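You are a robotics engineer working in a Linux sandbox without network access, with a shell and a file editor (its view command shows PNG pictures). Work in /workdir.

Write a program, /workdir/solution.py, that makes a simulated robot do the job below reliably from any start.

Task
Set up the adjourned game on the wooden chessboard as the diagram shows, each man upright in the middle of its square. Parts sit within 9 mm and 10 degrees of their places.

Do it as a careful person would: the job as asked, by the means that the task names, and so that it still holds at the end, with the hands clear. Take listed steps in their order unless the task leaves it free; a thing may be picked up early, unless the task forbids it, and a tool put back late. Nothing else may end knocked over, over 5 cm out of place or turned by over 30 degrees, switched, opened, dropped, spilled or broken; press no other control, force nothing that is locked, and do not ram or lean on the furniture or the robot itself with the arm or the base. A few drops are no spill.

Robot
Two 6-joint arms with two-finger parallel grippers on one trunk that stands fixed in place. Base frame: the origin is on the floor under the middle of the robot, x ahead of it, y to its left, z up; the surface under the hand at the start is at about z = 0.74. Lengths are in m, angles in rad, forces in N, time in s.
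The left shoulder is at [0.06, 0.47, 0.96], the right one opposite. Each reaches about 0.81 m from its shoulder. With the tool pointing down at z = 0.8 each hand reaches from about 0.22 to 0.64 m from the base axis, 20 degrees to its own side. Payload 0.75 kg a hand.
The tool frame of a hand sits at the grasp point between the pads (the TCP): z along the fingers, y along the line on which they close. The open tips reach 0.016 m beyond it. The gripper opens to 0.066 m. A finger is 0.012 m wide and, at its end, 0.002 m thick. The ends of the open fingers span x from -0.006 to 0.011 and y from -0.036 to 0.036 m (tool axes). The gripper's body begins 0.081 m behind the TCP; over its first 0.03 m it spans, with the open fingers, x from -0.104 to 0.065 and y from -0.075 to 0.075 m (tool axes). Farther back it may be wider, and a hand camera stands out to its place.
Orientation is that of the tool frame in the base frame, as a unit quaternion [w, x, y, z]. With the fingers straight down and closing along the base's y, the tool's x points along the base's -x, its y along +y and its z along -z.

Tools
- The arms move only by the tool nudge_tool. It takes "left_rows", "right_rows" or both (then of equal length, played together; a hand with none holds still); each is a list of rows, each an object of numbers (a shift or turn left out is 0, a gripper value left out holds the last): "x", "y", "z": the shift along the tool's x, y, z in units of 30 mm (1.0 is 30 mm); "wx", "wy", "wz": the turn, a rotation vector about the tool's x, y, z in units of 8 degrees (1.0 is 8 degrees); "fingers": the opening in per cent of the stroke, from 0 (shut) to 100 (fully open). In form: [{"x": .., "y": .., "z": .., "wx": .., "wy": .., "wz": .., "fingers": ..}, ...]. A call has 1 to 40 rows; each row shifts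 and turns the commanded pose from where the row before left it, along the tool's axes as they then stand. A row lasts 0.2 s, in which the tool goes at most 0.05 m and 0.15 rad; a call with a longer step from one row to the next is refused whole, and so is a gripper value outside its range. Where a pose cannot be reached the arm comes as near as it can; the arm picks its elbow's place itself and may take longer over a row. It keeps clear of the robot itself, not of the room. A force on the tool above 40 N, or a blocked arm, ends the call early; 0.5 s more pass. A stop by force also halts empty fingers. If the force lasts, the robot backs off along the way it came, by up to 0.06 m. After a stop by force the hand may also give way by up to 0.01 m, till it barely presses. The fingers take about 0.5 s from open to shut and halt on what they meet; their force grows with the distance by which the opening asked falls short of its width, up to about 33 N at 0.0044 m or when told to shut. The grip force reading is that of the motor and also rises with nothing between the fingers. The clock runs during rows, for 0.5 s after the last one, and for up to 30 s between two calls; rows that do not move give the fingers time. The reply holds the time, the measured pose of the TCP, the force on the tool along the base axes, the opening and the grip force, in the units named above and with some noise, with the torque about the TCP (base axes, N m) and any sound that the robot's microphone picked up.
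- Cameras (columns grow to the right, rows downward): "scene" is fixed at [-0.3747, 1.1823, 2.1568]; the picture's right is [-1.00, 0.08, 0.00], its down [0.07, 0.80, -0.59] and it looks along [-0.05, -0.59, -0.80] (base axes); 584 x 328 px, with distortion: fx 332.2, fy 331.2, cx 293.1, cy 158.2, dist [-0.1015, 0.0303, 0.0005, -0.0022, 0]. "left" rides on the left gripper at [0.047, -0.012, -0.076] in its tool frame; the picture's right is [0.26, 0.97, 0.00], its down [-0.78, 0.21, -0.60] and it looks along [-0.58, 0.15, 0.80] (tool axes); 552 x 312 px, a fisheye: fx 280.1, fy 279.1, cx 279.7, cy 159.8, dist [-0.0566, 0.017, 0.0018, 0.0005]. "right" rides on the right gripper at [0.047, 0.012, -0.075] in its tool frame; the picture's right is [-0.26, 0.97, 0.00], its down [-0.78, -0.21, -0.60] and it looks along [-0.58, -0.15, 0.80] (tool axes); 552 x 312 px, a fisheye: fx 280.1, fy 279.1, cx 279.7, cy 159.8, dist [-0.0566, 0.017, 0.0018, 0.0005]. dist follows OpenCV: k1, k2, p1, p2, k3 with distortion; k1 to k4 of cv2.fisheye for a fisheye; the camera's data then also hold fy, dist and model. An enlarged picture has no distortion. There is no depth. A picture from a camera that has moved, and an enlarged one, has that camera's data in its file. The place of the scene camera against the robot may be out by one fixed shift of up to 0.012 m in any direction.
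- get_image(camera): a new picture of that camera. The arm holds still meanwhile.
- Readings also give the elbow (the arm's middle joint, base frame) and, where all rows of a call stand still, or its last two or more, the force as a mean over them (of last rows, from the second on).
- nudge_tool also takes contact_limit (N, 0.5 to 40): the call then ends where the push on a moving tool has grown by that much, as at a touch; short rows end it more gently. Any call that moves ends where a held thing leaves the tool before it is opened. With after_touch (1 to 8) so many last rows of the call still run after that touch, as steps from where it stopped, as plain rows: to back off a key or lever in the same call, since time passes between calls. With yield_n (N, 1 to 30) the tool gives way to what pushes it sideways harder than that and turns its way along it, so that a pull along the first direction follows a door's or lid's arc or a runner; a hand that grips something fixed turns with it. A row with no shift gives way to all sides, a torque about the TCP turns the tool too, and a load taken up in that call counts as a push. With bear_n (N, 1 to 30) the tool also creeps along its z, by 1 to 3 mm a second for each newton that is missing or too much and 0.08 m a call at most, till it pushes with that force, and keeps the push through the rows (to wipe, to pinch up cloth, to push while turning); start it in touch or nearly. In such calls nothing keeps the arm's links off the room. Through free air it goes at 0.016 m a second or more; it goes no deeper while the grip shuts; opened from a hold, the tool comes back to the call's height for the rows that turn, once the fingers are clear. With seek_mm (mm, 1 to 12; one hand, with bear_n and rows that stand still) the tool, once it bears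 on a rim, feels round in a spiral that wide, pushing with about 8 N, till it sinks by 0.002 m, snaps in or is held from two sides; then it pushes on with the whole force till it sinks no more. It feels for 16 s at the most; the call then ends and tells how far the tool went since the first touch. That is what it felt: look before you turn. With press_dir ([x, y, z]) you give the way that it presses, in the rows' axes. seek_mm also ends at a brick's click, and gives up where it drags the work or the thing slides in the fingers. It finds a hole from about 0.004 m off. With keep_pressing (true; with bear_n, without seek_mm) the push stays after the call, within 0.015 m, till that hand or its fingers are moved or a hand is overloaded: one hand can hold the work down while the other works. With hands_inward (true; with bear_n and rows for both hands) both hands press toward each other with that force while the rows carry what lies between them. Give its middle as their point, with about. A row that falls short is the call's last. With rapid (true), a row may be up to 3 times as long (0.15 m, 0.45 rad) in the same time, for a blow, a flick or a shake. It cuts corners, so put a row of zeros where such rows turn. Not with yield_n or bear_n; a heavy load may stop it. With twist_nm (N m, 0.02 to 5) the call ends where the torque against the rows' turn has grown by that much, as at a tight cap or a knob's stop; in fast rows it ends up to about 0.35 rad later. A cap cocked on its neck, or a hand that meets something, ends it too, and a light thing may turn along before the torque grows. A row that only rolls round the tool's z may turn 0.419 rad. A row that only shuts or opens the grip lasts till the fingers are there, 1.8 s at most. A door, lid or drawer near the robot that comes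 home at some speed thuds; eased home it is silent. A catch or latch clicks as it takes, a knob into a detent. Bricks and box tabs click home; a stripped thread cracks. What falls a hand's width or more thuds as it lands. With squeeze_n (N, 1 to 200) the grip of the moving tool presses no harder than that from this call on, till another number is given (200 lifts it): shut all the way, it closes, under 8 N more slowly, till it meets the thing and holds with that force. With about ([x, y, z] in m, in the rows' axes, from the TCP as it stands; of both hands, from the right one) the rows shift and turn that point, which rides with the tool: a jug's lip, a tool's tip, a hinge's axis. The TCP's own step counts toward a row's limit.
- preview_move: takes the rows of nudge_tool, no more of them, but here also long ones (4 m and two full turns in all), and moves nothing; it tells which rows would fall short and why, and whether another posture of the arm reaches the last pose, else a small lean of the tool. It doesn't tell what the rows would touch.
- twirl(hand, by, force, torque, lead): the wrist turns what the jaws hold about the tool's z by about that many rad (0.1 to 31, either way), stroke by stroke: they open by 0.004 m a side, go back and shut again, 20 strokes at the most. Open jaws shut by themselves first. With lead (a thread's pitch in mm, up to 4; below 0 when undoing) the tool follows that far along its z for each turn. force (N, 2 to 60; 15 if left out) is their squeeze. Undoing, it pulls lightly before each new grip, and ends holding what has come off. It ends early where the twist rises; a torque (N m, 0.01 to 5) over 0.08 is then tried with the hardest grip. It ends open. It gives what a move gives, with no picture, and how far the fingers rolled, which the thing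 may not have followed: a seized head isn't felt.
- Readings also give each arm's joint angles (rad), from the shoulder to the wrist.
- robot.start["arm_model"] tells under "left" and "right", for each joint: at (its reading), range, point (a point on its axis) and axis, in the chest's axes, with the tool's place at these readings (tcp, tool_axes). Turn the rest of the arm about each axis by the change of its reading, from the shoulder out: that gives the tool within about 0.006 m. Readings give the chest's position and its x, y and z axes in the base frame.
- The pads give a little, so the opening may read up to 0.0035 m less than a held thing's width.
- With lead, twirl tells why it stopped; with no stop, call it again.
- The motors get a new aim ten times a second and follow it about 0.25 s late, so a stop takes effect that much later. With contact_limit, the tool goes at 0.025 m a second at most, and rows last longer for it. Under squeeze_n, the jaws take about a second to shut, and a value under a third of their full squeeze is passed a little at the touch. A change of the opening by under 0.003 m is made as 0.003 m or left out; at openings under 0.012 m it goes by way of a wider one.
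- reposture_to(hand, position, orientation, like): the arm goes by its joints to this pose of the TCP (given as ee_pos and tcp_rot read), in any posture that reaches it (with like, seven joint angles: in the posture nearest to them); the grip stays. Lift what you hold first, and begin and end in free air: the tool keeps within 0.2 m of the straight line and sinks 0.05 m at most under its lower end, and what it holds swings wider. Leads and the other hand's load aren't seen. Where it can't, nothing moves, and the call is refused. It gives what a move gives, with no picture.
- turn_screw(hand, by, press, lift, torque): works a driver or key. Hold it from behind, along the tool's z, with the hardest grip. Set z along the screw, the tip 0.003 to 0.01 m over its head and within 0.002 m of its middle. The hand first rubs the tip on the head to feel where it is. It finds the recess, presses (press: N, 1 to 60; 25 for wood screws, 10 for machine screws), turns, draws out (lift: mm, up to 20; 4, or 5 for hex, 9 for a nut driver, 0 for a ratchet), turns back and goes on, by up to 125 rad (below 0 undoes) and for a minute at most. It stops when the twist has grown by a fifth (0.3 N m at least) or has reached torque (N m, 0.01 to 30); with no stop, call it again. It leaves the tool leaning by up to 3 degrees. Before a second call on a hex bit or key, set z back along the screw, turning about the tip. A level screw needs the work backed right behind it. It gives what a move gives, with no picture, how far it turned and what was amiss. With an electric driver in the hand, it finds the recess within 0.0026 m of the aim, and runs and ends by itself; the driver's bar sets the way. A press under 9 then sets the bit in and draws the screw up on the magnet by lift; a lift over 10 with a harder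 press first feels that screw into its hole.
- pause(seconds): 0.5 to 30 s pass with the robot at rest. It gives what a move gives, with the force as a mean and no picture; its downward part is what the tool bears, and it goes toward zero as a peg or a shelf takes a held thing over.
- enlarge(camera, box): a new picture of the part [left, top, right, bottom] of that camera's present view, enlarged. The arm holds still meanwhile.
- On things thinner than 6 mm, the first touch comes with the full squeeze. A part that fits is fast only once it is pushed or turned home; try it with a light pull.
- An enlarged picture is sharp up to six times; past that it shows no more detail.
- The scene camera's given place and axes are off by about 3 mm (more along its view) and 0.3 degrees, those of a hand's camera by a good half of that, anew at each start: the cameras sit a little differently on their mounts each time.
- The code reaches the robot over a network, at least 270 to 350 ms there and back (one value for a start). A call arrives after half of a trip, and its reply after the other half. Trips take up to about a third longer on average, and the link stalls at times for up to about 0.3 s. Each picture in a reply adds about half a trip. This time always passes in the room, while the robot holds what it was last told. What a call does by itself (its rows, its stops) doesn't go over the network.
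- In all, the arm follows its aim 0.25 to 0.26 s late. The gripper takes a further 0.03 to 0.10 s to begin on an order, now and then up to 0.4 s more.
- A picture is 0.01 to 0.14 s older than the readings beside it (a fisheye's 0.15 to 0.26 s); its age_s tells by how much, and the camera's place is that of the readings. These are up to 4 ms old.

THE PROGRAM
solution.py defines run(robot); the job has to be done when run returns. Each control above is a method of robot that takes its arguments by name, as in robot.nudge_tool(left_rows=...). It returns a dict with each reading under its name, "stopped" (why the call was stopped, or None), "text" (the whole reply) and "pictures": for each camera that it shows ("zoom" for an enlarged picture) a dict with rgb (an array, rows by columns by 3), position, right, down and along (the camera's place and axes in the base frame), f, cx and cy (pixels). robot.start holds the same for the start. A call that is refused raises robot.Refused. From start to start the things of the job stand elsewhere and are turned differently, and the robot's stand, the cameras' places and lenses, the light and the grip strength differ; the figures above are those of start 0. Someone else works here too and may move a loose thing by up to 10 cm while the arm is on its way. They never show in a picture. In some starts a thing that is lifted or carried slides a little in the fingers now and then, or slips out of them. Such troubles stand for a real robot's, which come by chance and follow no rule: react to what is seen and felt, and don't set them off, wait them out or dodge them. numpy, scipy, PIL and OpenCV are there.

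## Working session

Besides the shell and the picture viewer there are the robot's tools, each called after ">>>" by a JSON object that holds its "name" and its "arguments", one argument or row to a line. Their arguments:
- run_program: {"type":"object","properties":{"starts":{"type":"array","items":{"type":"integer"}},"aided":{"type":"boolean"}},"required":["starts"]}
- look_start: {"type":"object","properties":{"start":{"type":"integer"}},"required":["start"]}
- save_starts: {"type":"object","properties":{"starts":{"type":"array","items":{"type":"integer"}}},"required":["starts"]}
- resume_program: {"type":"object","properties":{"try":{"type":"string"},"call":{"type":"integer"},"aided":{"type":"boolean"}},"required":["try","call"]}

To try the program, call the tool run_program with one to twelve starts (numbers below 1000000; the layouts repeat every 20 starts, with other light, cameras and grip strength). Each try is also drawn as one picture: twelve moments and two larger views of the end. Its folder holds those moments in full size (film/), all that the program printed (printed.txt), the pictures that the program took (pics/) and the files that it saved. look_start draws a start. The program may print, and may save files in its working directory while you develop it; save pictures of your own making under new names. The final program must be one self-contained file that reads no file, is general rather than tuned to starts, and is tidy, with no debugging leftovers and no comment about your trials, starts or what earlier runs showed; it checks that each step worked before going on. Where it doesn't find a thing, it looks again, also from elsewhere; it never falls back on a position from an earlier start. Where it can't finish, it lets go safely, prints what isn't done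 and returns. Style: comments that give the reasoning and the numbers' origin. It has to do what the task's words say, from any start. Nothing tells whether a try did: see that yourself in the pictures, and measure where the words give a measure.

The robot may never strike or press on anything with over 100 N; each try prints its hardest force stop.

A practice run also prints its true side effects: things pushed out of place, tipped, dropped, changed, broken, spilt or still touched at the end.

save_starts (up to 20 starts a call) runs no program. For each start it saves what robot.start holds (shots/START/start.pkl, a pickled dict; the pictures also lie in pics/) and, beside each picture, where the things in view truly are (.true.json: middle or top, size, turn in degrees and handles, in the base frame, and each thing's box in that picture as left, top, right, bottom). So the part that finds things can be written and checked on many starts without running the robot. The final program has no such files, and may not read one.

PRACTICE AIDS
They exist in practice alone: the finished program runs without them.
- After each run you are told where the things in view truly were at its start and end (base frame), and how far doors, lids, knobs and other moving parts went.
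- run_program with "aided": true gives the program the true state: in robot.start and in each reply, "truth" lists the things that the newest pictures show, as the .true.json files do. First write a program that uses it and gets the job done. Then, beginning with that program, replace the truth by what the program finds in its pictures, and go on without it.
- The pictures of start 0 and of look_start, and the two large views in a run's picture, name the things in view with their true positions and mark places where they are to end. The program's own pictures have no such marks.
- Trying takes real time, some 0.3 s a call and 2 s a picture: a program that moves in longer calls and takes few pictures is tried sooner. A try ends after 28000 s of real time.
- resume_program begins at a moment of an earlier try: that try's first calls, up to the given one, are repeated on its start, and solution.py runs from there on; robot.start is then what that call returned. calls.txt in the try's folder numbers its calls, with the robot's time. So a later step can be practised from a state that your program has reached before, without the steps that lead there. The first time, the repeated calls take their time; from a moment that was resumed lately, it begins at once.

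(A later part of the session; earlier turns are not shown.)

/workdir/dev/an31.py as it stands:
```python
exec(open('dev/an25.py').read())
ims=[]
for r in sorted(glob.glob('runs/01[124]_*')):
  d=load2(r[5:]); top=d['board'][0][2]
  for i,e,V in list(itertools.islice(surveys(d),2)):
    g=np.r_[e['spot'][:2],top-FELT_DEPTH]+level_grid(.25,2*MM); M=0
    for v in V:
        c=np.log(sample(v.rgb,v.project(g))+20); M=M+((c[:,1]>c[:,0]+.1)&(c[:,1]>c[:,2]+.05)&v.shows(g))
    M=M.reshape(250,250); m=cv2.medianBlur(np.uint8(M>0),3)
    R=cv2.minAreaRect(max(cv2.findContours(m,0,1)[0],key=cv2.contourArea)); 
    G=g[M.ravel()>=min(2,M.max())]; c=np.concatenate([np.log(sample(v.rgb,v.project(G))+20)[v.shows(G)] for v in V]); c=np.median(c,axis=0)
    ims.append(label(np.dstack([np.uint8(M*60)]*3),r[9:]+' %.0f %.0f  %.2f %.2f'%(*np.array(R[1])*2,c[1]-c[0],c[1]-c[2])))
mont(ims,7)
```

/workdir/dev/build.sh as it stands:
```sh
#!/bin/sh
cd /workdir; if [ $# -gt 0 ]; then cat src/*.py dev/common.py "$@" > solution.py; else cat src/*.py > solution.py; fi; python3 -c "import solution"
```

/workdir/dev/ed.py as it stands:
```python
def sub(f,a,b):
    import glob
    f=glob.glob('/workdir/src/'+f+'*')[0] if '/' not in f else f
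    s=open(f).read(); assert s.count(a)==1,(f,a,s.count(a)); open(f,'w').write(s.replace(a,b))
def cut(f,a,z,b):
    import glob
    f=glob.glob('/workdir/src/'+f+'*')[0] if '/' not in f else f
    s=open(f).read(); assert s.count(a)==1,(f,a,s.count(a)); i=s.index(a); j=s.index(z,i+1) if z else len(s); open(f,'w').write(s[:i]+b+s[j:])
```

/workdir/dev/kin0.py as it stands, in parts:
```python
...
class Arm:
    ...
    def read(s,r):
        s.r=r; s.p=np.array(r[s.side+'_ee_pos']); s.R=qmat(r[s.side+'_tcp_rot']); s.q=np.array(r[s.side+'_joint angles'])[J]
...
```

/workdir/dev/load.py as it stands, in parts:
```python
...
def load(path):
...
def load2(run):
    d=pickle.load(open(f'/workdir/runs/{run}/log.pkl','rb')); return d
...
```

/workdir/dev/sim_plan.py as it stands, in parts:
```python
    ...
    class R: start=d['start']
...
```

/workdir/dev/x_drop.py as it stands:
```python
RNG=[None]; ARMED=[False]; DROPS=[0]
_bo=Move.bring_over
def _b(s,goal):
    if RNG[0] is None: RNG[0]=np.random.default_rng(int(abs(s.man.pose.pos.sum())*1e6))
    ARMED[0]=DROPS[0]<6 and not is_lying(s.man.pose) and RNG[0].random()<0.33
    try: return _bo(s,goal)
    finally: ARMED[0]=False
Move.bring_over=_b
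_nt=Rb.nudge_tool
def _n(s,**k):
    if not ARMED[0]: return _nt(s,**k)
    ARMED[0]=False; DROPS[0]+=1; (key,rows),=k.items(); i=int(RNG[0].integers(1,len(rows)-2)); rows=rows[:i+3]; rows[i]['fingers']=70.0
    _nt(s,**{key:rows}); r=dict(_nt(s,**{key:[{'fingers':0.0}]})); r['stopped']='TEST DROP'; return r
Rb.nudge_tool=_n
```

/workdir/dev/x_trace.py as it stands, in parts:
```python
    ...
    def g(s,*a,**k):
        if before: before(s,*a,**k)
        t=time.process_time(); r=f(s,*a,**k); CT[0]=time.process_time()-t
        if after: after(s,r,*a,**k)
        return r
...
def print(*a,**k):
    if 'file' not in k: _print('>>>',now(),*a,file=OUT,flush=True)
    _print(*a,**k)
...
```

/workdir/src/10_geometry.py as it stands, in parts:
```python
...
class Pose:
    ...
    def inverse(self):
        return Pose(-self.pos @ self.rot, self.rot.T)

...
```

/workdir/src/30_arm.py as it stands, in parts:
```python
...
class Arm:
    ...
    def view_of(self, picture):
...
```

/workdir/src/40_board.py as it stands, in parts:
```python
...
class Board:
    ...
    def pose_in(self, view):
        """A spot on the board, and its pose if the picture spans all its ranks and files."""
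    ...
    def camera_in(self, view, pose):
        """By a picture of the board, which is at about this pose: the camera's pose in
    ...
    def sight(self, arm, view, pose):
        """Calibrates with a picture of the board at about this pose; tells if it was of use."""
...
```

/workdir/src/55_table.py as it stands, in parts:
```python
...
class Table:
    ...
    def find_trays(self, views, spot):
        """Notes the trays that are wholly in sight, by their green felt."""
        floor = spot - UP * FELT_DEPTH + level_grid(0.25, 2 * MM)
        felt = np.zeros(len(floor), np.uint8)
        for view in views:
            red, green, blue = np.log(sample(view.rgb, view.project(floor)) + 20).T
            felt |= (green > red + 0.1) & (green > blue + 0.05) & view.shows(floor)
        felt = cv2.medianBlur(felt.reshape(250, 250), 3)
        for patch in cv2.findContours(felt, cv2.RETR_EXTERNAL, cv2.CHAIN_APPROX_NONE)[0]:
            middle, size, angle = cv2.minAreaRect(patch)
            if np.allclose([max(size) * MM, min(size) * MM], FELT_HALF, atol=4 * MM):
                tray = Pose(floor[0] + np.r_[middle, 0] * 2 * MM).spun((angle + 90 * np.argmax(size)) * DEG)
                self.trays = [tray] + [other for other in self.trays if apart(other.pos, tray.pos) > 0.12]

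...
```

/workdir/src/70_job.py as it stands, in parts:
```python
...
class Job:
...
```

View /workdir/out/a.png

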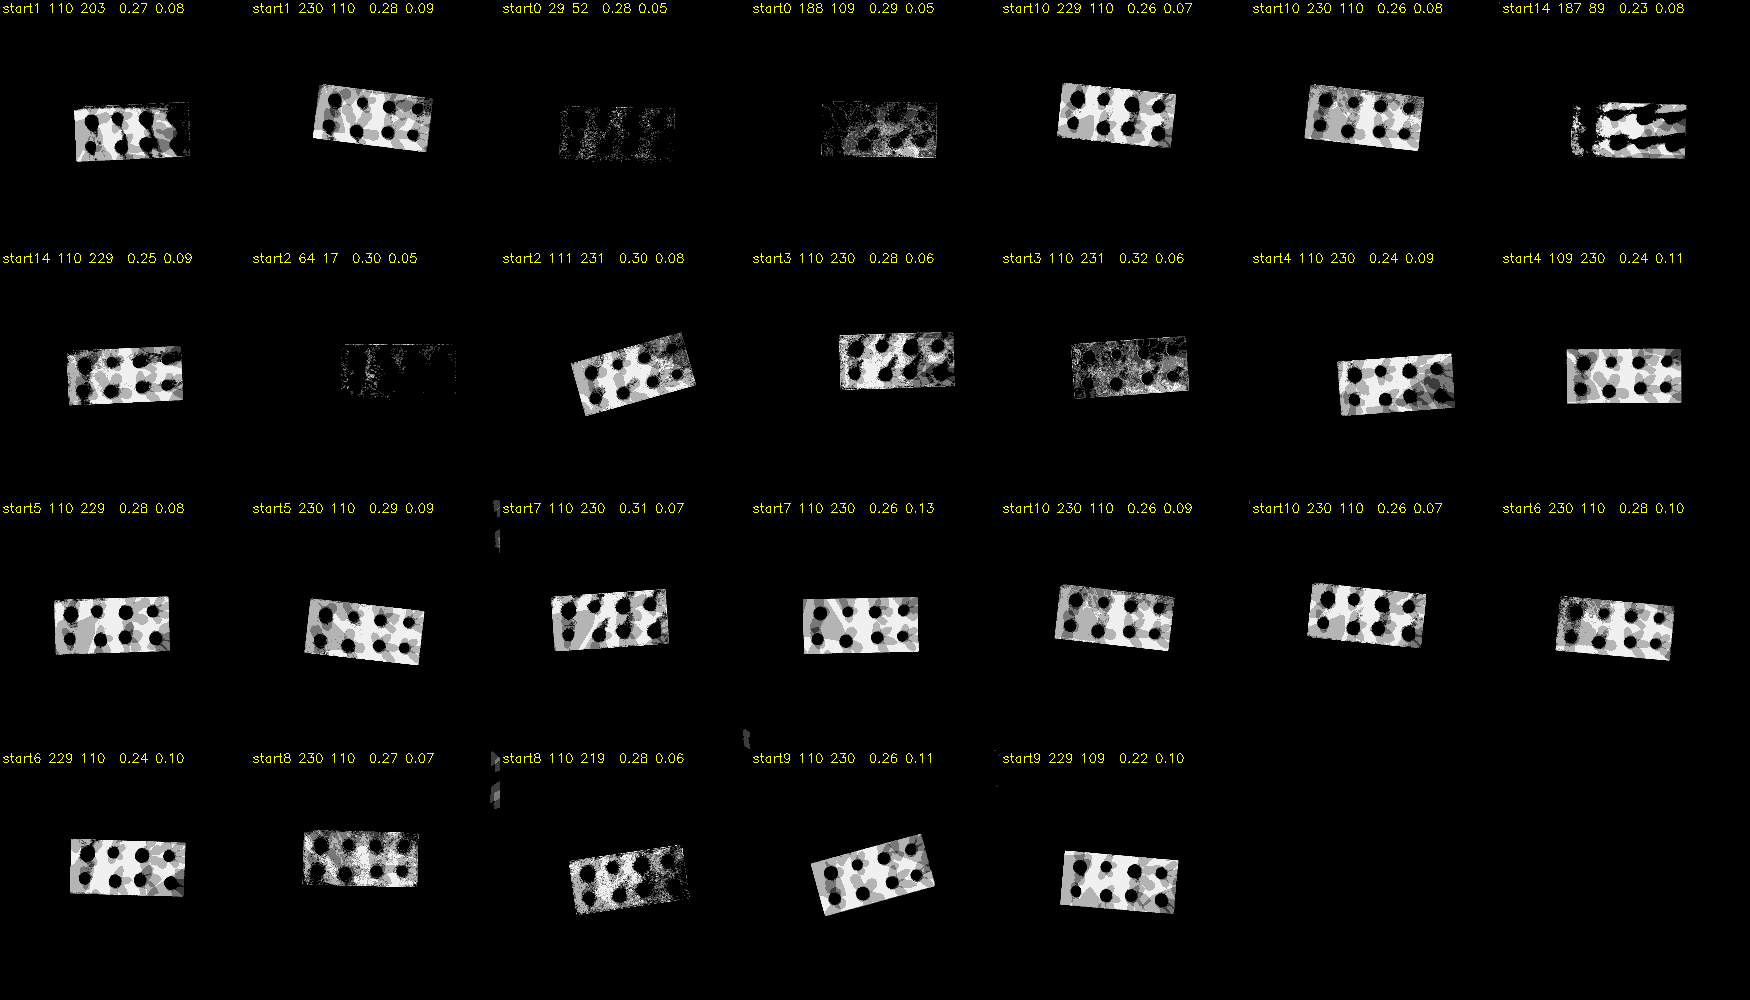

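```bash
cd /workdir && python3 - <<'E'
exec(open('/workdir/dev/ed.py').read())
sub('55','(green > blue + 0.05)','(2 * green > red + blue + 0.1)')
sub('/workdir/dev/an31.py','(c[:,1]>c[:,2]+.05)','(2*c[:,1]>c[:,0]+c[:,2]+.1)')
sub('/workdir/dev/an31.py','    G=g[','    print("%.0f %.0f;"%(*np.array(R[1])*2,),end=" "); G=g[')
E
python3 dev/an31.py; dev/build.sh dev/x_trace.py dev/x_drop.py; export OMP_NUM_THREADS=1; (timeout 520 python3 dev/mc_plan.py 1 24 > /tmp/a.txt 2>&1 & timeout 520 python3 dev/mc_plan.py 2 24 > /tmp/b.txt 2>&1; wait; cat /tmp/a.txt /tmp/b.txt)
```

```text
110 230; 230 110; 229 110; 230 110; 229 110; 230 110; 229 110; 110 230; 108 228; 111 231; 110 230; 110 231; 110 230; 109 230; 110 229; 230 110; 110 230; 110 230; 230 110; 230 110; 230 110; 229 110; 230 110; 110 229; 110 230; 229 109; start10 0 7 Q tray [ 471.0 -402.1] 40 stage 0 6.5 up z50 slack 16 roll -0 cpu 15
start6 1 7 k tray [ 423.1 -384.2] 30 stage 0 6.9 up z52 slack 16 roll -0 cpu 18
start8 2 10 P board [ 456.2 -226.2] -40 stage 0 12.0 up z28 slack 16 roll 0 cpu 11
start9 3 8 R tray [ 408.3 -313.2] 80 stage 0 6.4 up z33 slack 16 roll 0 cpu 23
start10 4 1 n tray [ 535.3  185.2] -80 stage 1 22.7 relay z3 slack 16 roll -0 cpu 13
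start6 5 9 Q table [ 287.3 -256.8] -160 stage 0 11.6 relay z50 slack 16 roll 0 cpu 16
start8 6 4 r board [ 532.8   12.1] -160 stage 0 15.0 relay z3 slack 16 roll -15 cpu 10
start9 7 3 p table [ 171.8 -175.4] 80 stage 1 NONE cpu 23
start10 8 2 b table [ 696.9  147.0] 50 stage 1 NONE cpu 11
start6 9 9 Q board [ 391.2   63.7] -100 stage 0 7.9 up z50 slack 16 roll -0 cpu 18
start8 10 0 b tray [ 419.0  186.8] 0 stage 0 29.4 relay z6 slack 8 roll -15 cpu 24
start9 11 1 r board [ 458.0 -141.3] 20 stage 0 9.0 relay z33 slack 16 roll -0 cpu 36
start10 12 8 p board [669.7 -86.1] -20 stage 1 NONE cpu 13
start6 13 11 P table [ 459.7 -241.9] 60 stage 0 14.5 relay z3 slack 16 roll 0 cpu 14
start8 14 10 P board [563.8 -61.5] -50 stage 1 NONE cpu 17
start9 15 10 P board [ 405.6   40.3] 150 stage 0 12.5 up z28 slack 16 roll -0 cpu 17
start10 16 9 B board [ 628.1   75.7] 40 stage 1 NONE cpu 12
start6 17 1 n board [ 488.9 -153.8] 10 stage 0 13.5 relay z6 slack 16 roll -0 cpu 44
start8 18 7 k table [ 313.3 -299.4] 30 stage 0 11.6 relay z3 slack 16 roll -0 cpu 22
start9 19 8 R table [ 224.7 -197.6] 140 stage 0 11.1 relay z3 slack 16 roll -0 cpu 24
start10 20 5 p table [ 457.4  132.5] 170 stage 1 NONE cpu 13
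start6 21 12 P tray [ 448.7  210.4] -40 stage 0 15.3 relay z3 slack 16 roll 0 cpu 8
start8 22 14 K board [ 474.4 -102.7] -30 stage 0 13.0 relay z6 slack 16 roll 0 cpu 5
start9 23 1 r tray [ 407.0 -249.4] -130 stage 0 10.4 relay z33 slack 16 roll 0 cpu 26
start10 0 13 P board [ 630.1 -180.0] 30 stage 0 13.8 relay z28 slack 16 roll -0 cpu 5
start6 1 8 R board [ 401.2 -157.6] 70 stage 0 10.2 relay z3 slack 16 roll 0 cpu 28
start8 2 14 K table [ 299.4 -316.8] -40 stage 0 14.8 relay z52 slack 16 roll -0 cpu 4
start9 3 8 R tray [ 464.9 -262.6] 80 stage 0 16.8 relay z3 slack 8 roll -30 cpu 23
start10 4 15 K board [ 401.9 -127.0] 40 stage 0 12.7 relay z6 slack 16 roll 0 cpu 2
start6 5 10 P board [440.4 -95.7] 0 stage 0 12.5 relay z28 slack 16 roll 0 cpu 14
start8 6 8 R board [490.1 -80.5] 70 stage 0 16.1 relay z3 slack 8 roll -30 cpu 26
start9 7 8 R tray [ 459.3  252.5] 140 stage 1 11.4 up z33 slack 16 roll -0 cpu 19
start10 8 2 b board [658.5 -12.4] 140 stage 1 NONE cpu 11
start6 9 15 B board [424.7 -29.1] -150 stage 0 13.2 relay z37 slack 16 roll -0 cpu 4
start8 10 13 N table [ 596.2 -391.0] -40 stage 0 17.5 relay z27 slack 16 roll -0 cpu 5
start9 11 15 B tray [ 302.0  258.4] -50 stage 0 15.8 relay z3 slack 16 roll -0 cpu 4
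start10 12 1 n board [ 610.2 -144.7] 140 stage 0 17.7 relay z6 slack 16 roll -15 cpu 13
start6 13 0 q tray [ 443.0 -379.3] 60 stage 0 14.2 up z50 slack 16 roll 0 cpu 29
start8 14 6 p tray [ 504.8 -362.8] -80 stage 0 9.9 up z28 slack 16 roll 0 cpu 21
start9 15 14 K board [ 227.1    0.4] -30 stage 0 15.6 relay z3 slack 16 roll 0 cpu 6
start10 16 1 n table [ 642.8 -247.3] 160 stage 0 19.6 relay z3 slack 16 roll 15 cpu 15
start6 17 6 p tray [ 279.0  198.6] 110 stage 1 66.9 relay z3 slack 8 roll -15 cpu 25
start8 18 13 N board [426.5 -16.3] -80 stage 0 16.6 relay z6 slack 16 roll -0 cpu 9
start9 19 10 P tray [ 376.9 -326.8] -20 stage 0 18.4 relay z3 slack 8 roll -30 cpu 17
start10 20 15 K tray [ 450.3  222.9] 180 stage 0 11.5 relay z52 slack 16 roll 0 cpu 4
start6 21 13 N tray [ 308.1 -365.3] -50 stage 0 14.2 up z27 slack 16 roll -0 cpu 7
start8 22 7 k board [ 529.8 -120.4] 20 stage 0 13.0 relay z3 slack 16 roll -0 cpu 21
start9 23 7 b table [ 481.8 -201.8] -170 stage 0 14.6 relay z3 slack 16 roll -0 cpu 26
```

>>> {"name": "run_program", "arguments": {
  "starts": [11,12,16,17],
  "aided": true
}}

```text
start 11: the program ran to its end; ended at 2792 s after 902 calls; force stops 1, the hardest at 40 N; side effects: none; picture: runs/015_start11/film.png
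truly, at the start (base frame, m): wooden chessboard middle [0.451, -0.005, 0.746], turned -91.0 degrees; white wooden king middle [0.38, 0.273, 0.778], turned -114.0 degrees; white wooden queen middle [0.435, 0.324, 0.774], turned 108.0 degrees; white wooden rook middle [0.378, 0.325, 0.765], turned -81.0 degrees; white wooden bishop middle [0.496, 0.313, 0.77], turned -149.0 degrees; white wooden knight middle [0.488, 0.263, 0.767], turned 32.0 degrees; white wooden pawn middle [0.434, 0.266, 0.762], turned 110.0 degrees; white wooden pawn middle [0.544, 0.256, 0.762], turned -146.0 degrees; white wooden pawn middle [0.546, 0.307, 0.762], turned -163.0 degrees; black wooden king middle [0.406, -0.292, 0.778], turned -176.0 degrees; black wooden queen middle [0.515, -0.293, 0.774], turned 15.0 degrees; black wooden rook middle [0.573, -0.24, 0.765], turned -127.0 degrees; black wooden bishop middle [0.463, -0.24, 0.77], turned -133.0 degrees; black wooden knight middle [0.513, -0.243, 0.767], turned 88.0 degrees; black wooden pawn middle [0.458, -0.297, 0.762], turned -90.0 degrees; black wooden pawn middle [0.569, -0.294, 0.762], turned -152.0 degrees
truly, at the end (base frame, m): wooden chessboard middle [0.451, -0.005, 0.746], turned -91.0 degrees; white wooden king middle [0.38, 0.273, 0.778], turned -114.0 degrees; white wooden queen middle [0.434, 0.013, 0.782], turned 73.0 degrees; white wooden rook middle [0.378, 0.325, 0.765], turned -81.0 degrees; white wooden bishop middle [0.496, 0.313, 0.77], turned -149.0 degrees; white wooden knight middle [0.488, 0.263, 0.767], turned 32.0 degrees; white wooden pawn middle [0.434, 0.266, 0.762], turned 110.0 degrees; white wooden pawn middle [0.544, 0.256, 0.762], turned -146.0 degrees; white wooden pawn middle [0.546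, 0.307, 0.762], turned -163.0 degrees; black wooden king middle [0.546, -0.065, 0.786], turned -87.0 degrees; black wooden queen middle [0.548, 0.051, 0.782], turned 45.0 degrees; black wooden rook middle [0.546, -0.026, 0.773], turned -112.0 degrees; black wooden bishop middle [0.356, -0.023, 0.778], turned -101.0 degrees; black wooden pawn middle [0.463, -0.162, 0.77], turned -80.0 degrees; black wooden pawn middle [0.569, -0.294, 0.762], turned -152.0 degrees; black wooden pawn middle [0.51, -0.024, 0.77], turned -42.0 degrees
the right arm was stopped: TEST DROP; looking again
the right arm was stopped: TEST DROP; looking again
the right arm was stopped: TEST DROP; looking again
the black bishop is not seen at [ 0.372 -0.057  0.751]; looking again
the black bishop is not seen at [ 0.372 -0.057  0.751]; looking again
the black bishop is not seen at [ 0.372 -0.057  0.751]; looking again
the black bishop is not seen at [ 0.372 -0.057  0.751]; looking again
the black bishop is not seen at [ 0.372 -0.057  0.751]; looking again
the black bishop is not seen at [ 0.364 -0.064  0.764]; looking again
the left arm was stopped: TEST DROP; looking again
the right arm was stopped: TEST DROP; looking again
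the right hand stays short of [ 0.452 -0.024  0.813]; looking again
the black queen is not seen at [ 0.602 -0.032  0.751]; looking again
the wooden board was not found
the wooden board was not found
the wooden board was not found
the right arm was stopped: stopped in row 2 (right hand): the force on the tool passed its limit at 40 N (the readings are from after the stop); the commanded pose is now the measured one
the black queen is not seen at [ 0.566 -0.101  0.751]; looking again
the right arm has no clear way to [ 0.33  -0.494  1.02 ]
the wooden board was not found
the wooden board was not found
the wooden board was not found
Not done: setting up the game, as too much has gone wrong
Not done: taking the hand away, as the right arm has no clear way to [ 0.33  -0.494  1.02 ]
Not done: the white pawn is not on a4
Not done: the black pawn is not on a6
Not done: the white bishop is not on b3
Not done: the black bishop is not on b7
Not done: the black queen is not on c7
Not done: the black knight is not on d7
Not done: the white rook is not on e1
Not done: the white pawn is not on f2
Not done: the black pawn is not on f7
Not done: the black rook is not on f8
Not done: the white king is not on g1
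Not done: the white knight is not on g5
Not done: the black pawn is not on g6
Not done: the black king is not on g8
Not done: the white pawn is not on h3

start 12: the program ran to its end; ended at 13019 s after 3569 calls; force stops 0; side effects: none; picture: runs/015_start12/film.png
truly, at the start (base frame, m): wooden chessboard middle [0.437, -0.057, 0.746], turned -87.0 degrees; white wooden king middle [0.355, 0.182, 0.778], turned -102.0 degrees; white wooden queen middle [0.399, 0.244, 0.774], turned 119.0 degrees; white wooden rook middle [0.343, 0.233, 0.765], turned -69.0 degrees; white wooden bishop middle [0.461, 0.245, 0.77], turned -138.0 degrees; white wooden knight middle [0.463, 0.194, 0.767], turned 43.0 degrees; white wooden pawn middle [0.41, 0.187, 0.762], turned 121.0 degrees; white wooden pawn middle [0.519, 0.198, 0.762], turned -134.0 degrees; white wooden pawn middle [0.511, 0.249, 0.762], turned -152.0 degrees; black wooden king middle [0.379, -0.388, 0.778], turned -175.0 degrees; black wooden queen middle [0.488, -0.386, 0.774], turned 16.0 degrees; black wooden rook middle [0.545, -0.332, 0.765], turned -126.0 degrees; black wooden bishop middle [0.435, -0.334, 0.77], turned -132.0 degrees; black wooden knight middle [0.485, -0.337, 0.767], turned 89.0 degrees; black wooden pawn middle [0.431, -0.392, 0.762], turned -89.0 degrees; black wooden pawn middle [0.542, -0.386, 0.762], turned -151.0 degrees
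truly, at the end (base frame, m): wooden chessboard middle [0.437, -0.057, 0.746], turned -87.0 degrees; white wooden king middle [0.355, 0.182, 0.778], turned -102.0 degrees; white wooden queen middle [0.38, -0.079, 0.782], turned 135.0 degrees; white wooden rook middle [0.427, -0.19, 0.773], turned -111.0 degrees; white wooden bishop middle [0.307, -0.121, 0.778], turned -138.0 degrees; white wooden knight middle [0.531, 0.004, 0.775], turned -57.0 degrees; white wooden pawn middle [0.534, -0.11, 0.77], turned 77.0 degrees; white wooden pawn middle [0.42, 0.085, 0.77], turned -145.0 degrees; white wooden pawn middle [0.238, -0.087, 0.749], turned -80.0 degrees; black wooden king middle [0.522, 0.163, 0.76], turned -12.0 degrees; black wooden queen middle [0.38, -0.264, 0.75], turned 148.0 degrees; black wooden rook middle [0.485, 0.141, 0.758], turned -47.0 degrees; black wooden bishop middle [0.335, 0.071, 0.778], turned -87.0 degrees; black wooden knight middle [0.355, -0.049, 0.762], turned -164.0 degrees; black wooden pawn middle [0.487, 0.079, 0.77], turned -105.0 degrees; black wooden pawn middle [0.53, 0.041, 0.77], turned -114.0 degrees
 seen at [ 0.555 -0.007  0.753]; looking again
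the white knight is not seen at [ 0.555 -0.007  0.753]; looking again
the white knight is not seen at [ 0.549 -0.014  0.763]; looking again
the right arm was stopped: TEST DROP; looking again
the right arm was stopped: TEST DROP; looking again
the white rook is not seen at [ 0.364 -0.006  0.753]; looking again
the left hand stays short of [ 0.363 -0.005  0.795]; looking again
something seems to stand at [ 0.367 -0.011  0.753]; looking again
something seems to stand at [ 0.367 -0.011  0.753]; looking again
the left hand stays short of [ 0.369 -0.011  0.795]; looking again
the white pawn is not seen at [0.509 0.2   0.745]; looking again
the left hand stays short of [ 0.364 -0.013  0.798]; looking again
something seems to stand at [ 0.371 -0.015  0.753]; looking again
the left hand stays short of [ 0.368 -0.008  0.799]; looking again
the left hand stays short of [ 0.363 -0.006  0.797]; looking again
something seems to stand at [ 0.373 -0.021  0.753]; looking again
the white king is not seen at [0.351 0.143 0.745]; looking again
the white rook is not seen at [ 0.373 -0.02   0.753]; looking again
the white pawn is not seen at [ 0.288 -0.082  0.753]; looking again
the white king is not seen at [0.351 0.143 0.745]; looking again
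the white king is not seen at [0.351 0.143 0.745]; looking again
the white king is not seen at [0.351 0.143 0.745]; looking again
the white king is not seen at [0.351 0.143 0.745]; looking again
the black bishop is not seen at [0.363 0.071 0.753]; looking again
the white pawn is not seen at [0.449 0.08  0.753]; looking again
the white pawn is not seen at [0.449 0.08  0.753]; looking again
the white pawn is not seen at [0.449 0.08  0.753]; looking again
something seems to stand at [ 0.363 -0.121  0.753]; looking again
the black bishop is not seen at [0.363 0.071 0.753]; looking again
something seems to stand at [ 0.363 -0.121  0.753]; looking again
the black bishop is not seen at [0.363 0.071 0.753]; looking again
the white king is not seen at [0.351 0.143 0.745]; looking again
Not done: the white pawn is not on a4
Not done: the black pawn is not on a6
Not done: the black queen is not on c7
Not done: the black knight is not on d7
Not done: the white pawn is not on f2
Not done: the black pawn is not on f7
Not done: the black rook is not on f8
Not done: the white king is not on g1
Not done: the white knight is not on g5
Not done: the black pawn is not on g6
Not done: the black king is not on g8

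start 16: the program ran to its end; ended at 4872 s after 1361 calls; force stops 0; side effects: none; picture: runs/015_start16/film.png
truly, at the start (base frame, m): wooden chessboard middle [0.39, -0.021, 0.746], turned -89.0 degrees; white wooden king middle [0.316, 0.25, 0.778], turned -109.0 degrees; white wooden queen middle [0.367, 0.306, 0.774], turned 112.0 degrees; white wooden rook middle [0.31, 0.302, 0.765], turned -76.0 degrees; white wooden bishop middle [0.429, 0.299, 0.77], turned -145.0 degrees; white wooden knight middle [0.425, 0.249, 0.767], turned 36.0 degrees; white wooden pawn middle [0.371, 0.248, 0.762], turned 114.0 degrees; white wooden pawn middle [0.481, 0.246, 0.762], turned -141.0 degrees; white wooden pawn middle [0.479, 0.297, 0.762], turned -159.0 degrees; black wooden king middle [0.304, -0.332, 0.778], turned -175.0 degrees; black wooden queen middle [0.413, -0.329, 0.774], turned 16.0 degrees; black wooden rook middle [0.47, -0.275, 0.765], turned -125.0 degrees; black wooden bishop middle [0.36, -0.278, 0.77], turned -132.0 degrees; black wooden knight middle [0.41, -0.28, 0.767], turned 89.0 degrees; black wooden pawn middle [0.356, -0.335, 0.762], turned -88.0 degrees; black wooden pawn middle [0.467, -0.329, 0.762], turned -150.0 degrees
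truly, at the end (base frame, m): wooden chessboard middle [0.39, -0.021, 0.746], turned -89.0 degrees; white wooden king middle [0.316, 0.25, 0.778], turned -109.0 degrees; white wooden queen middle [0.367, 0.306, 0.774], turned 112.0 degrees; white wooden rook middle [0.31, 0.302, 0.765], turned -76.0 degrees; white wooden bishop middle [0.429, 0.299, 0.77], turned -145.0 degrees; white wooden knight middle [0.449, -0.003, 0.775], turned -17.0 degrees; white wooden pawn middle [0.371, 0.248, 0.762], turned 114.0 degrees; white wooden pawn middle [0.488, -0.078, 0.77], turned -111.0 degrees; black wooden king middle [0.304, -0.332, 0.778], turned -175.0 degrees; black wooden queen middle [0.292, 0.076, 0.782], turned 53.0 degrees; black wooden rook middle [0.388, -0.233, 0.757], turned -176.0 degrees; black wooden bishop middle [0.36, -0.278, 0.77], turned -132.0 degrees; black wooden knight middle [0.41, -0.28, 0.767], turned 89.0 degrees; black wooden pawn middle [0.356, -0.335, 0.762], turned -88.0 degrees; black wooden pawn middle [0.446, 0.033, 0.77], turned 102.0 degrees; black wooden pawn middle [0.276, -0.08, 0.77], turned 117.0 degrees
n at [0.433 0.012 0.754]; looking again
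the black pawn is not seen at [ 0.265 -0.072  0.754]; looking again
the black pawn is not seen at [ 0.266 -0.071  0.754]; looking again
the black pawn is not seen at [ 0.266 -0.071  0.754]; looking again
the black pawn is not seen at [ 0.266 -0.071  0.754]; looking again
the black pawn is not seen at [ 0.266 -0.071  0.754]; looking again
the white knight is not seen at [0.432 0.012 0.754]; looking again
the left hand stays short of [0.427 0.089 0.801]; looking again
the left hand stays short of [ 0.303 -0.07   0.801]
the white knight is not seen at [ 0.384 -0.014  0.764]; looking again
the right arm can't reach [ 0.578 -0.202  0.886]
the right arm has no clear way to [ 0.384 -0.004  0.835]; looking again
the right arm can't reach [ 0.578 -0.201  0.886]
the right arm has no clear way to [ 0.384 -0.004  0.835]; looking again
the right arm can't reach [ 0.578 -0.201  0.885]
the right arm has no clear way to [ 0.459 -0.077  0.85 ]; looking again
the right arm can't reach [ 0.578 -0.201  0.887]
the right arm has no clear way to [ 0.459 -0.077  0.85 ]; looking again
the right arm can't reach [ 0.578 -0.201  0.887]
the right arm has no clear way to [ 0.459 -0.077  0.85 ]; looking again
the right arm can't reach [ 0.578 -0.201  0.887]
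the right arm has no clear way to [ 0.459 -0.077  0.85 ]; looking again
the right arm can't reach [ 0.578 -0.201  0.887]
the right arm has no clear way to [ 0.459 -0.077  0.85 ]; looking again
the right arm can't reach [ 0.578 -0.201  0.887]
the right arm has no clear way to [ 0.459 -0.077  0.85 ]; looking again
the right arm can't reach [ 0.578 -0.201  0.887]
the right arm has no clear way to [ 0.459 -0.077  0.85 ]; looking again
the right arm can't reach [ 0.578 -0.201  0.887]
Not done: setting up the game, as too much has gone wrong
Not done: taking the hand away, as the right arm has no clear way to [ 0.33  -0.493  1.02 ]
Not done: the white pawn is not on a4
Not done: the black pawn is not on a6
Not done: the white bishop is not on b3
Not done: the black bishop is not on b7
Not done: the white queen is not on d4
Not done: the black knight is not on d7
Not done: the white rook is not on e1
Not done: the white pawn is not on f2
Not done: the black pawn is not on f7
Not done: the black rook is not on f8
Not done: the white king is not on g1
Not done: the white knight is not on g5
Not done: the black pawn is not on g6
Not done: the black king is not on g8
Not done: the white pawn is not on h3

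start 17: the program ran to its end; ended at 2542 s after 1191 calls; force stops 0; side effects: none; picture: runs/015_start17/film.png
truly, at the start (base frame, m): wooden chessboard middle [0.428, -0.006, 0.746], turned -86.0 degrees; white wooden king middle [0.341, 0.247, 0.778], turned -107.0 degrees; white wooden queen middle [0.389, 0.305, 0.774], turned 115.0 degrees; white wooden rook middle [0.333, 0.298, 0.765], turned -73.0 degrees; white wooden bishop middle [0.451, 0.301, 0.77], turned -142.0 degrees; white wooden knight middle [0.45, 0.251, 0.767], turned 39.0 degrees; white wooden pawn middle [0.396, 0.247, 0.762], turned 117.0 degrees; white wooden pawn middle [0.506, 0.251, 0.762], turned -138.0 degrees; white wooden pawn middle [0.502, 0.302, 0.762], turned -156.0 degrees; black wooden king middle [0.345, -0.318, 0.778], turned -175.0 degrees; black wooden queen middle [0.454, -0.315, 0.774], turned 16.0 degrees; black wooden rook middle [0.511, -0.26, 0.765], turned -125.0 degrees; black wooden bishop middle [0.401, -0.263, 0.77], turned -132.0 degrees; black wooden knight middle [0.45, -0.266, 0.767], turned 89.0 degrees; black wooden pawn middle [0.397, -0.321, 0.762], turned -88.0 degrees; black wooden pawn middle [0.508, -0.314, 0.762], turned -150.0 degrees
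truly, at the end (base frame, m): wooden chessboard middle [0.428, -0.006, 0.746], turned -86.0 degrees; white wooden king middle [0.341, 0.247, 0.778], turned -107.0 degrees; white wooden queen middle [0.45, -0.025, 0.782], turned 33.0 degrees; white wooden rook middle [0.404, 0.088, 0.773], turned -73.0 degrees; white wooden bishop middle [0.522, 0.018, 0.778], turned -98.0 degrees; white wooden knight middle [0.451, 0.25, 0.767], turned 36.0 degrees; white wooden pawn middle [0.291, 0.043, 0.77], turned 102.0 degrees; white wooden pawn middle [0.365, 0.049, 0.77], turned 177.0 degrees; white wooden pawn middle [0.502, 0.302, 0.762], turned -156.0 degrees; black wooden king middle [0.343, -0.144, 0.786], turned -174.0 degrees; black wooden queen middle [0.492, -0.097, 0.782], turned 31.0 degrees; black wooden bishop middle [0.529, -0.094, 0.778], turned -117.0 degrees; black wooden knight middle [0.452, -0.1, 0.775], turned 15.0 degrees; black wooden pawn middle [0.379, -0.105, 0.77], turned -44.0 degrees; black wooden pawn middle [0.564, -0.055, 0.77], turned -104.0 degrees; black wooden pawn middle [0.336, -0.07, 0.77], turned 170.0 degrees
something seems to stand at [ 0.556 -0.033  0.754]; looking again
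the white pawn is not seen at [0.558 0.008 0.754]; looking again
the left arm was stopped: TEST DROP; looking again
something seems to stand at [ 0.558 -0.035  0.754]; looking again
the right arm was stopped: TEST DROP; looking again
the right arm was stopped: TEST DROP; looking again
the right arm was stopped: TEST DROP; looking again
the left arm was stopped: TEST DROP; looking again
the right arm was stopped: TEST DROP; looking again
something seems to stand at [0.553 0.042 0.754]; looking again
the black pawn is not seen at [ 0.556 -0.035  0.754]; looking again
something seems to stand at [ 0.328 -0.051  0.754]; looking again
the white pawn is not seen at [0.36  0.03  0.754]; looking again
the black pawn is not seen at [ 0.329 -0.051  0.754]; looking again
the white pawn is not seen at [0.36  0.03  0.754]; looking again
the white queen is not seen at [0.438 0.034 0.754]; looking again
the black queen is not seen at [ 0.484 -0.077  0.754]; looking again
the white bishop is not seen at [ 0.517 -0.001  0.754]; looking again
the white bishop is not seen at [ 0.517 -0.001  0.754]; looking again
the black pawn is not seen at [ 0.519 -0.063  0.763]; looking again
the white bishop is not seen at [ 0.517 -0.001  0.754]; looking again
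the white bishop is not seen at [ 0.517 -0.001  0.754]; looking again
the black pawn is not seen at [ 0.519 -0.063  0.764]; looking again
the white queen is not seen at [ 0.445 -0.044  0.754]; looking again
the wooden board was not found
the wooden board was not found
the wooden board was not found
the wooden board was not found
the wooden board was not found
Not done: setting up the game, as too much has gone wrong
Not done: the white pawn is not on a4
Not done: the white bishop is not on b3
Not done: the white queen is not on d4
Not done: the white rook is not on e1
Not done: the white pawn is not on f2
Not done: the white king is not on g1
Not done: the white knight is not on g5
Not done: the white pawn is not on h3
```

```bash
cd /workdir; python3 - <<'E'
import pickle,numpy as np
for s in (11,12,16,17):
    d=pickle.load(open(f'/workdir/runs/015_start{s}/log.pkl','rb')); p,R=d['board']; print(s,p.round(3),np.degrees(np.arctan2(R[1,0],R[0,0])).round(1), [i for i,(a,e) in enumerate(zip(d['log'],d['log'][1:])) if e['tag']=='find' and a['tag']!='find'])
E
head -40 runs/015_start17/notes.txt | cut -c1-190
```

```text
11 [ 0.469 -0.044  0.751] -3.7 [9, 218, 228, 326]
12 [ 0.421 -0.063  0.753] 90.0 [8]
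16 [ 0.375 -0.008  0.754] 92.7 [9]
17 [ 0.423 -0.024  0.754] -86.2 [9, 54, 84, 95, 269, 293, 316]
cal right 37.8 9 [ 426.1 -9.9 752.9 ] mount [ 1.8 -0.5 -1.5 ] 9
cal left 76.4 9 [ 422.7 -24.2 753.8 ] mount [ 0.1 1.1 -2.6 ] 9
diagram 88.7 4 Bb3 Kg1 Ng5 Pa4 Pf2 Ph3 Qd4 Re1 bb7 kg8 nd7 pa6 pf7 pg6 qc7 rf8
survey 124.4 pic 27 [ 442.7 265.8 753.8 ] cpu 11 P:0.79 P:0.77 B:0.77 P:0.75 K:0.73 Q:0.73 N:0.68 R:0.67 missing pppbqnrk n 8
survey 124.4 pic 31 [ 442.7 -314.2 753.8 ] cpu 11 p:0.71 k:0.71 p:0.65 b:0.62 q:0.62 p:0.56 r:0.53 n:0.55 missing  n 16
PLAN 124.4 white pawn left  effort 2.4 [ 498.4 270.3 745.8 ] to [ -0.5 3.5 ] tilt 0 lean 30 30 twist 40 -2 cpu 1
   locate 32 0.64 [ 1.2 0.7 ] | true-est [ 176.2 -264.1 -0.1 ] tilt 0 z 0.745
   locate 33 0.52 [ 0.0 0.3 ] | true-est [ 176.2 -264.4 -0.1 ] tilt 0 z 0.745
   shut 11.2 of 12.2 head at [ 3.0 -0.7 11.7 ]
   inhand 34 0.58 op 11.2 head [ 4.3 0.3 10.1 ] turn [ 0.1 1.8 -0.0 ] tilt 2 | true-est [ 121.3 -0.6 -82.5 ] tilt 0 z 0.745
   inhand 35 0.62 op 11.2 head [ 4.7 0.4 9.7 ] turn [ 0.0 -0.6 0.0 ] tilt 0 | true-est [ 122.9 0.9 -17.3 ] tilt 0 z 0.745
   locate 36 0.58 [ 0.3 0.5 ] | true-est [ 121.4 2.9 -8.1 ] tilt 0 z 0.745
PLAN 180.6 black pawn right  effort 1.2 [ 502.0 -332.4 745.8 ] to [ 1.5 3.5 ] tilt 0 lean 20 20 twist -32 -9 cpu 1
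   locate 37 0.67 [ 0.7 -0.3 ] | true-est [ -388.3 229.7 -0.1 ] tilt 0 z 0.745
   locate 38 0.61 [ -0.3 -0.3 ] | true-est [ -388.0 230.0 -0.1 ] tilt 0 z 0.745
   shut 11.2 of 12.2 head at [ 2.9 -0.1 11.2 ]
   inhand 39 0.68 op 11.2 head [ 2.8 -0.2 11.2 ] turn [ -0.2 1.8 -0.0 ] tilt 2 | true-est [ -185.3 -85.6 -0.5 ] tilt 0 z 0.826
>>> 201.1 something seems to stand at [ 0.556 -0.033  0.754]; looking again
   inhand 40 0.67 op 11.2 head [ 3.5 -0.1 10.1 ] turn [ 0.0 -0.5 0.0 ] tilt 0 | true-est [ -386.1 230.4 -0.7 ] tilt 2 z 0.758
survey 229.2 pic 44 [ 558.4 -73.3 753.8 ] cpu 8 P:0.59 missing  n 16
PLAN 229.2 white pawn right  effort 2.8 [ 555.7 -33.6 753.8 ] to [ -0.5 3.5 ] tilt 0 lean 35 35 twist -11 1 cpu 0
   locate 45 0.56 [ 1.8 0.7 ] | true-est [ 118.4 39.7 -8.1 ] tilt 0 z 0.745
   locate 46 0.51 [ 0.5 0.0 ] | true-est [ 117.9 39.7 -8.1 ] tilt 0 z 0.745
   shut 11.2 of 12.2 head at [ 1.8 0.2 11.3 ]
   inhand 47 0.63 op 11.2 head [ 3.4 0.1 8.8 ] turn [ 0.1 2.4 0.0 ] tilt 2 | true-est [ 123.7 2.9 -85.9 ] tilt 0 z 0.745
   inhand 48 0.58 op 11.2 head [ 4.0 0.2 7.7 ] turn [ 0.1 -1.3 0.0 ] tilt 1 | true-est [ 122.7 4.3 -20.9 ] tilt 0 z 0.745
   locate 49 0.66 [ 4.2 4.4 ] | true-est [ 117.4 -1.1 -8.1 ] tilt 0 z 0.745
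PLAN 264.2 white pawn left  effort 2.1 [ 558.4 7.9 753.8 ] to [ -0.5 3.5 ] tilt 0 lean 30 30 twist -2 -2 cpu 0
   locate 50 0.04 [ -0.7 0.5 ] | true-est [ 117.4 -1.1 -8.1 ] tilt 0 z 0.745
>>> 275.6 the white pawn is not seen at [0.558 0.008 0.754]; looking again
survey 290.0 pic 54 [ 533.3 25.7 753.8 ] cpu 7 P:0.41 missing  n 16
PLAN 306.2 white pawn left  effort 2.1 [ 557.2 44.8 753.8 ] to [ -0.5 3.5 ] tilt 0 lean 30 30 twist 11 -2 cpu 0
   locate 56 0.61 [ -0.4 -0.3 ] | true-est [ 119.2 -37.8 -8.1 ] tilt 0 z 0.745
   locate 57 0.59 [ -2.0 0.8 ] | true-est [ 121.2 -38.6 -8.1 ] tilt 0 z 0.745
   shut 11.2 of 12.2 head at [ 2.9 -0.0 11.7 ]
>>> 341.2 the left arm was stopped: TEST DROP; looking again
survey 356.9 pic 61 [ 554.8 45.8 753.8 ] cpu 7 P:0.74 missing  n 16
PLAN 356.9 white pawn left  effort 2.1 [ 557.0 43.8 753.8 ] to [ -0.5 3.5 ] tilt 0 lean 30 30 twist -4 -2 cpu 0
   locate 62 0.65 [ -0.4 0.9 ] | true-est [ 119.4 -38.0 -8.1 ] tilt 0 z 0.745
   locate 63 0.57 [ -0.0 -0.2 ] | true-est [ 119.4 -37.8 -8.1 ] tilt 0 z 0.745
```

```bash
cd /workdir && cat > dev/an32.py <<'E'
exec(open('dev/load.py').read())
for run in sys.argv[1:]:
    d=load2(run)
    class R: start=d['start']
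    J=Job(R); B=J.board; A={a.side:a for a in J.arms}; print(run)
    for i,e in enumerate(d['log']):
        if e['tag']=='diagram': break
        a=A[e['side']]; a.angles=e['q']; a.opening=e['op']; v=a.view_of(dict(e['pic'],rgb=cv2.imdecode(e['pic']['rgb'],1))); pose=B.pose
        if e['tag']=='find':
            _,pose=B.pose_in(v); print('  find',pose and pose.pos*1e3)
            if not pose: continue
            B.pose=B.pose or pose
        cam,X=B.camera_in(v,pose)
        if cam is None: print(i,'none'); continue
        rough=pose.inverse()@v.pose; M=pose@cam@v.pose.inverse()
        B.sight(a,v,pose); print('  ',i,e['side'][0],len(X),'cam',(rough.pos-cam.pos)*1e3,'patch',(M@X-X).mean(0)*1e3,'board',B.pose.pos*1e3)
E
python3 dev/an32.py 015_start17 015_start12
```

```text
015_start17
  find [ 427.1    7.6  758.1]
   0 r 45 cam [  2.1 -13.5  -5.9] patch [ 0.0 -0.0  0.2] board [430.6  -8.8 749.3]
   1 r 41 cam [-0.5  0.3 -1.0] patch [ 0.1  0.4  1.1] board [426.4  -8.6 750.8]
   2 r 36 cam [-0.1 -2.7 -0.1] patch [ 0.4  2.1  0.5] board [425.3 -10.4 750.7]
   3 r 41 cam [-0.4 -0.3  0.2] patch [ 0.3  0.1 -0.3] board [425.0 -10.3 751.3]
   4 r 41 cam [ 1.2 -0.9 -0.4] patch [-1.3  0.4  0.1] board [425.7  -9.3 751.7]
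   5 r 40 cam [ 0.4 -0.5  0.3] patch [-0.5  0.8  0.1] board [425.6 -10.3 752.6]
   6 r 46 cam [ 0.3 -0.1  0.4] patch [ 0.2 -0.1 -0.5] board [425.9 -10.3 753.0]
   7 r 41 cam [ 0.5  0.2 -0.1] patch [-0.1 -0.4 -0.1] board [426.3 -10.1 752.9]
   8 r 42 cam [-0.4  0.3 -0.1] patch [ 0.3  0.0  0.2] board [426.2 -10.0 753.0]
   9 r 38 cam [-0.2  0.3 -0.1] patch [ 0.3 -0.2  0.2] board [426.1  -9.9 752.9]
  find [416.2 -32.4 762.0]
   10 l 43 cam [ -0.8 -18.6 -11.2] patch [-0.9 38.0  0.7] board [431.6 -18.9 753.1]
   11 l 41 cam [ 3.4  0.5  2.3] patch [-2.1  1.4 -2.7] board [429.3 -19.6 750.4]
   12 l 39 cam [ 8.5  0.8 -0.1] patch [-4.5 -3.9  0.2] board [431.4 -23.7 751.4]
   13 l 41 cam [-0.8  1.0 -0.3] patch [ 1.6 -1.2  0.4] board [431.3 -23.4 752.5]
   14 l 31 cam [-3.4 -4.6 -0.7] patch [ 0.9  5.8 -1.5] board [427.6 -25.6 753.1]
   15 l 41 cam [-0.3 -2.2 -0.0] patch [-1.8  0.4  0.0] board [424.0 -25.1 754.0]
   16 l 43 cam [-0.5  0.6 -0.0] patch [ 0.4  0.5 -0.2] board [423.0 -24.5 754.4]
   17 l 40 cam [-0.0  0.6  0.5] patch [ 0.2 -0.3 -0.2] board [422.6 -24.2 754.4]
   18 l 42 cam [ 0.5 -0.6  0.1] patch [-0.1  0.5  0.2] board [422.3 -24.2 753.7]
   19 l 38 cam [-0.3 -0.1  0.0] patch [ 0.5 -0.0  0.2] board [422.6 -24.2 753.7]
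015_start12
  find [422.4 -58.1 751.0]
   0 r 48 cam [-17.3 -14.5   5.1] patch [38.0 -1.3  0.2] board [411.0 -76.3 755.5]
   1 r 45 cam [ 3.2  0.8  0.1] patch [-3.9  1.6  0.6] board [405.9 -69.9 751.8]
   2 r 34 cam [-0.9  0.7  1.2] patch [ 2.1 -1.2 -0.2] board [406.4 -68.9 751.5]
   3 r 41 cam [-0.5  0.1 -0.1] patch [ 0.5 -0.2  0.1] board [405.5 -69.3 751.5]
   4 r 45 cam [ 0.4 -0.7  0.4] patch [-0.4 -0.0 -0.6] board [405.9 -68.0 751.7]
   5 r 43 cam [ 0.1 -0.5  0.3] patch [-0.4  0.5 -0.5] board [405.8 -68.8 752.8]
   6 r 39 cam [ 0.0  0.2 -0.4] patch [ 0.2 -0.3  0.3] board [405.8 -68.5 752.4]
   7 r 40 cam [-0.3 -0.1 -0.0] patch [ 0.3  0.1  0.0] board [405.8 -68.6 752.8]
   8 r 38 cam [-0.0  0.4  0.0] patch [-0.1 -0.2 -0.0] board [405.6 -68.7 752.7]
  find [453.2 -26.9 741.0]
   9 l 49 cam [-13.1   5.5   8.6] patch [  0.7 -38.0   0.0] board [411.9 -65.7 751.4]
   10 l 41 cam [ 0.7 -1.2 -3.3] patch [-5.1 -0.8  2.0] board [418.6 -65.1 750.5]
   11 l 40 cam [ 0.3  9.5  0.3] patch [ 1.0 -7.9 -2.0] board [420.3 -64.7 752.5]
   12 l 22 cam [ 0.3  0.4 -0.8] patch [-0.2 -0.2  0.6] board [420.0 -64.2 752.4]
   13 l 39 cam [ 2.3 -0.2  0.7] patch [-1.1  0.5 -0.9] board [420.6 -63.1 753.6]
   14 l 39 cam [ 0.2 -0.4 -0.6] patch [-1.5 -0.7  0.6] board [420.5 -63.5 752.7]
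   15 l 32 cam [-0.9  0.1 -1.1] patch [-0.3 -0.6 -0.0] board [420.4 -63.1 753.2]
   16 l 28 cam [-0.3  0.7 -0.1] patch [ 0.1 -0.5 -0.0] board [420.3 -62.8 753.3]
   17 l 39 cam [ 0.1 -0.4 -0.6] patch [-0.7  0.3  0.4] board [420.8 -62.6 752.8]
   18 l 36 cam [-0.1 -0.1 -0.3] patch [-0.1  0.1  0.1] board [420.8 -62.6 752.7]
```

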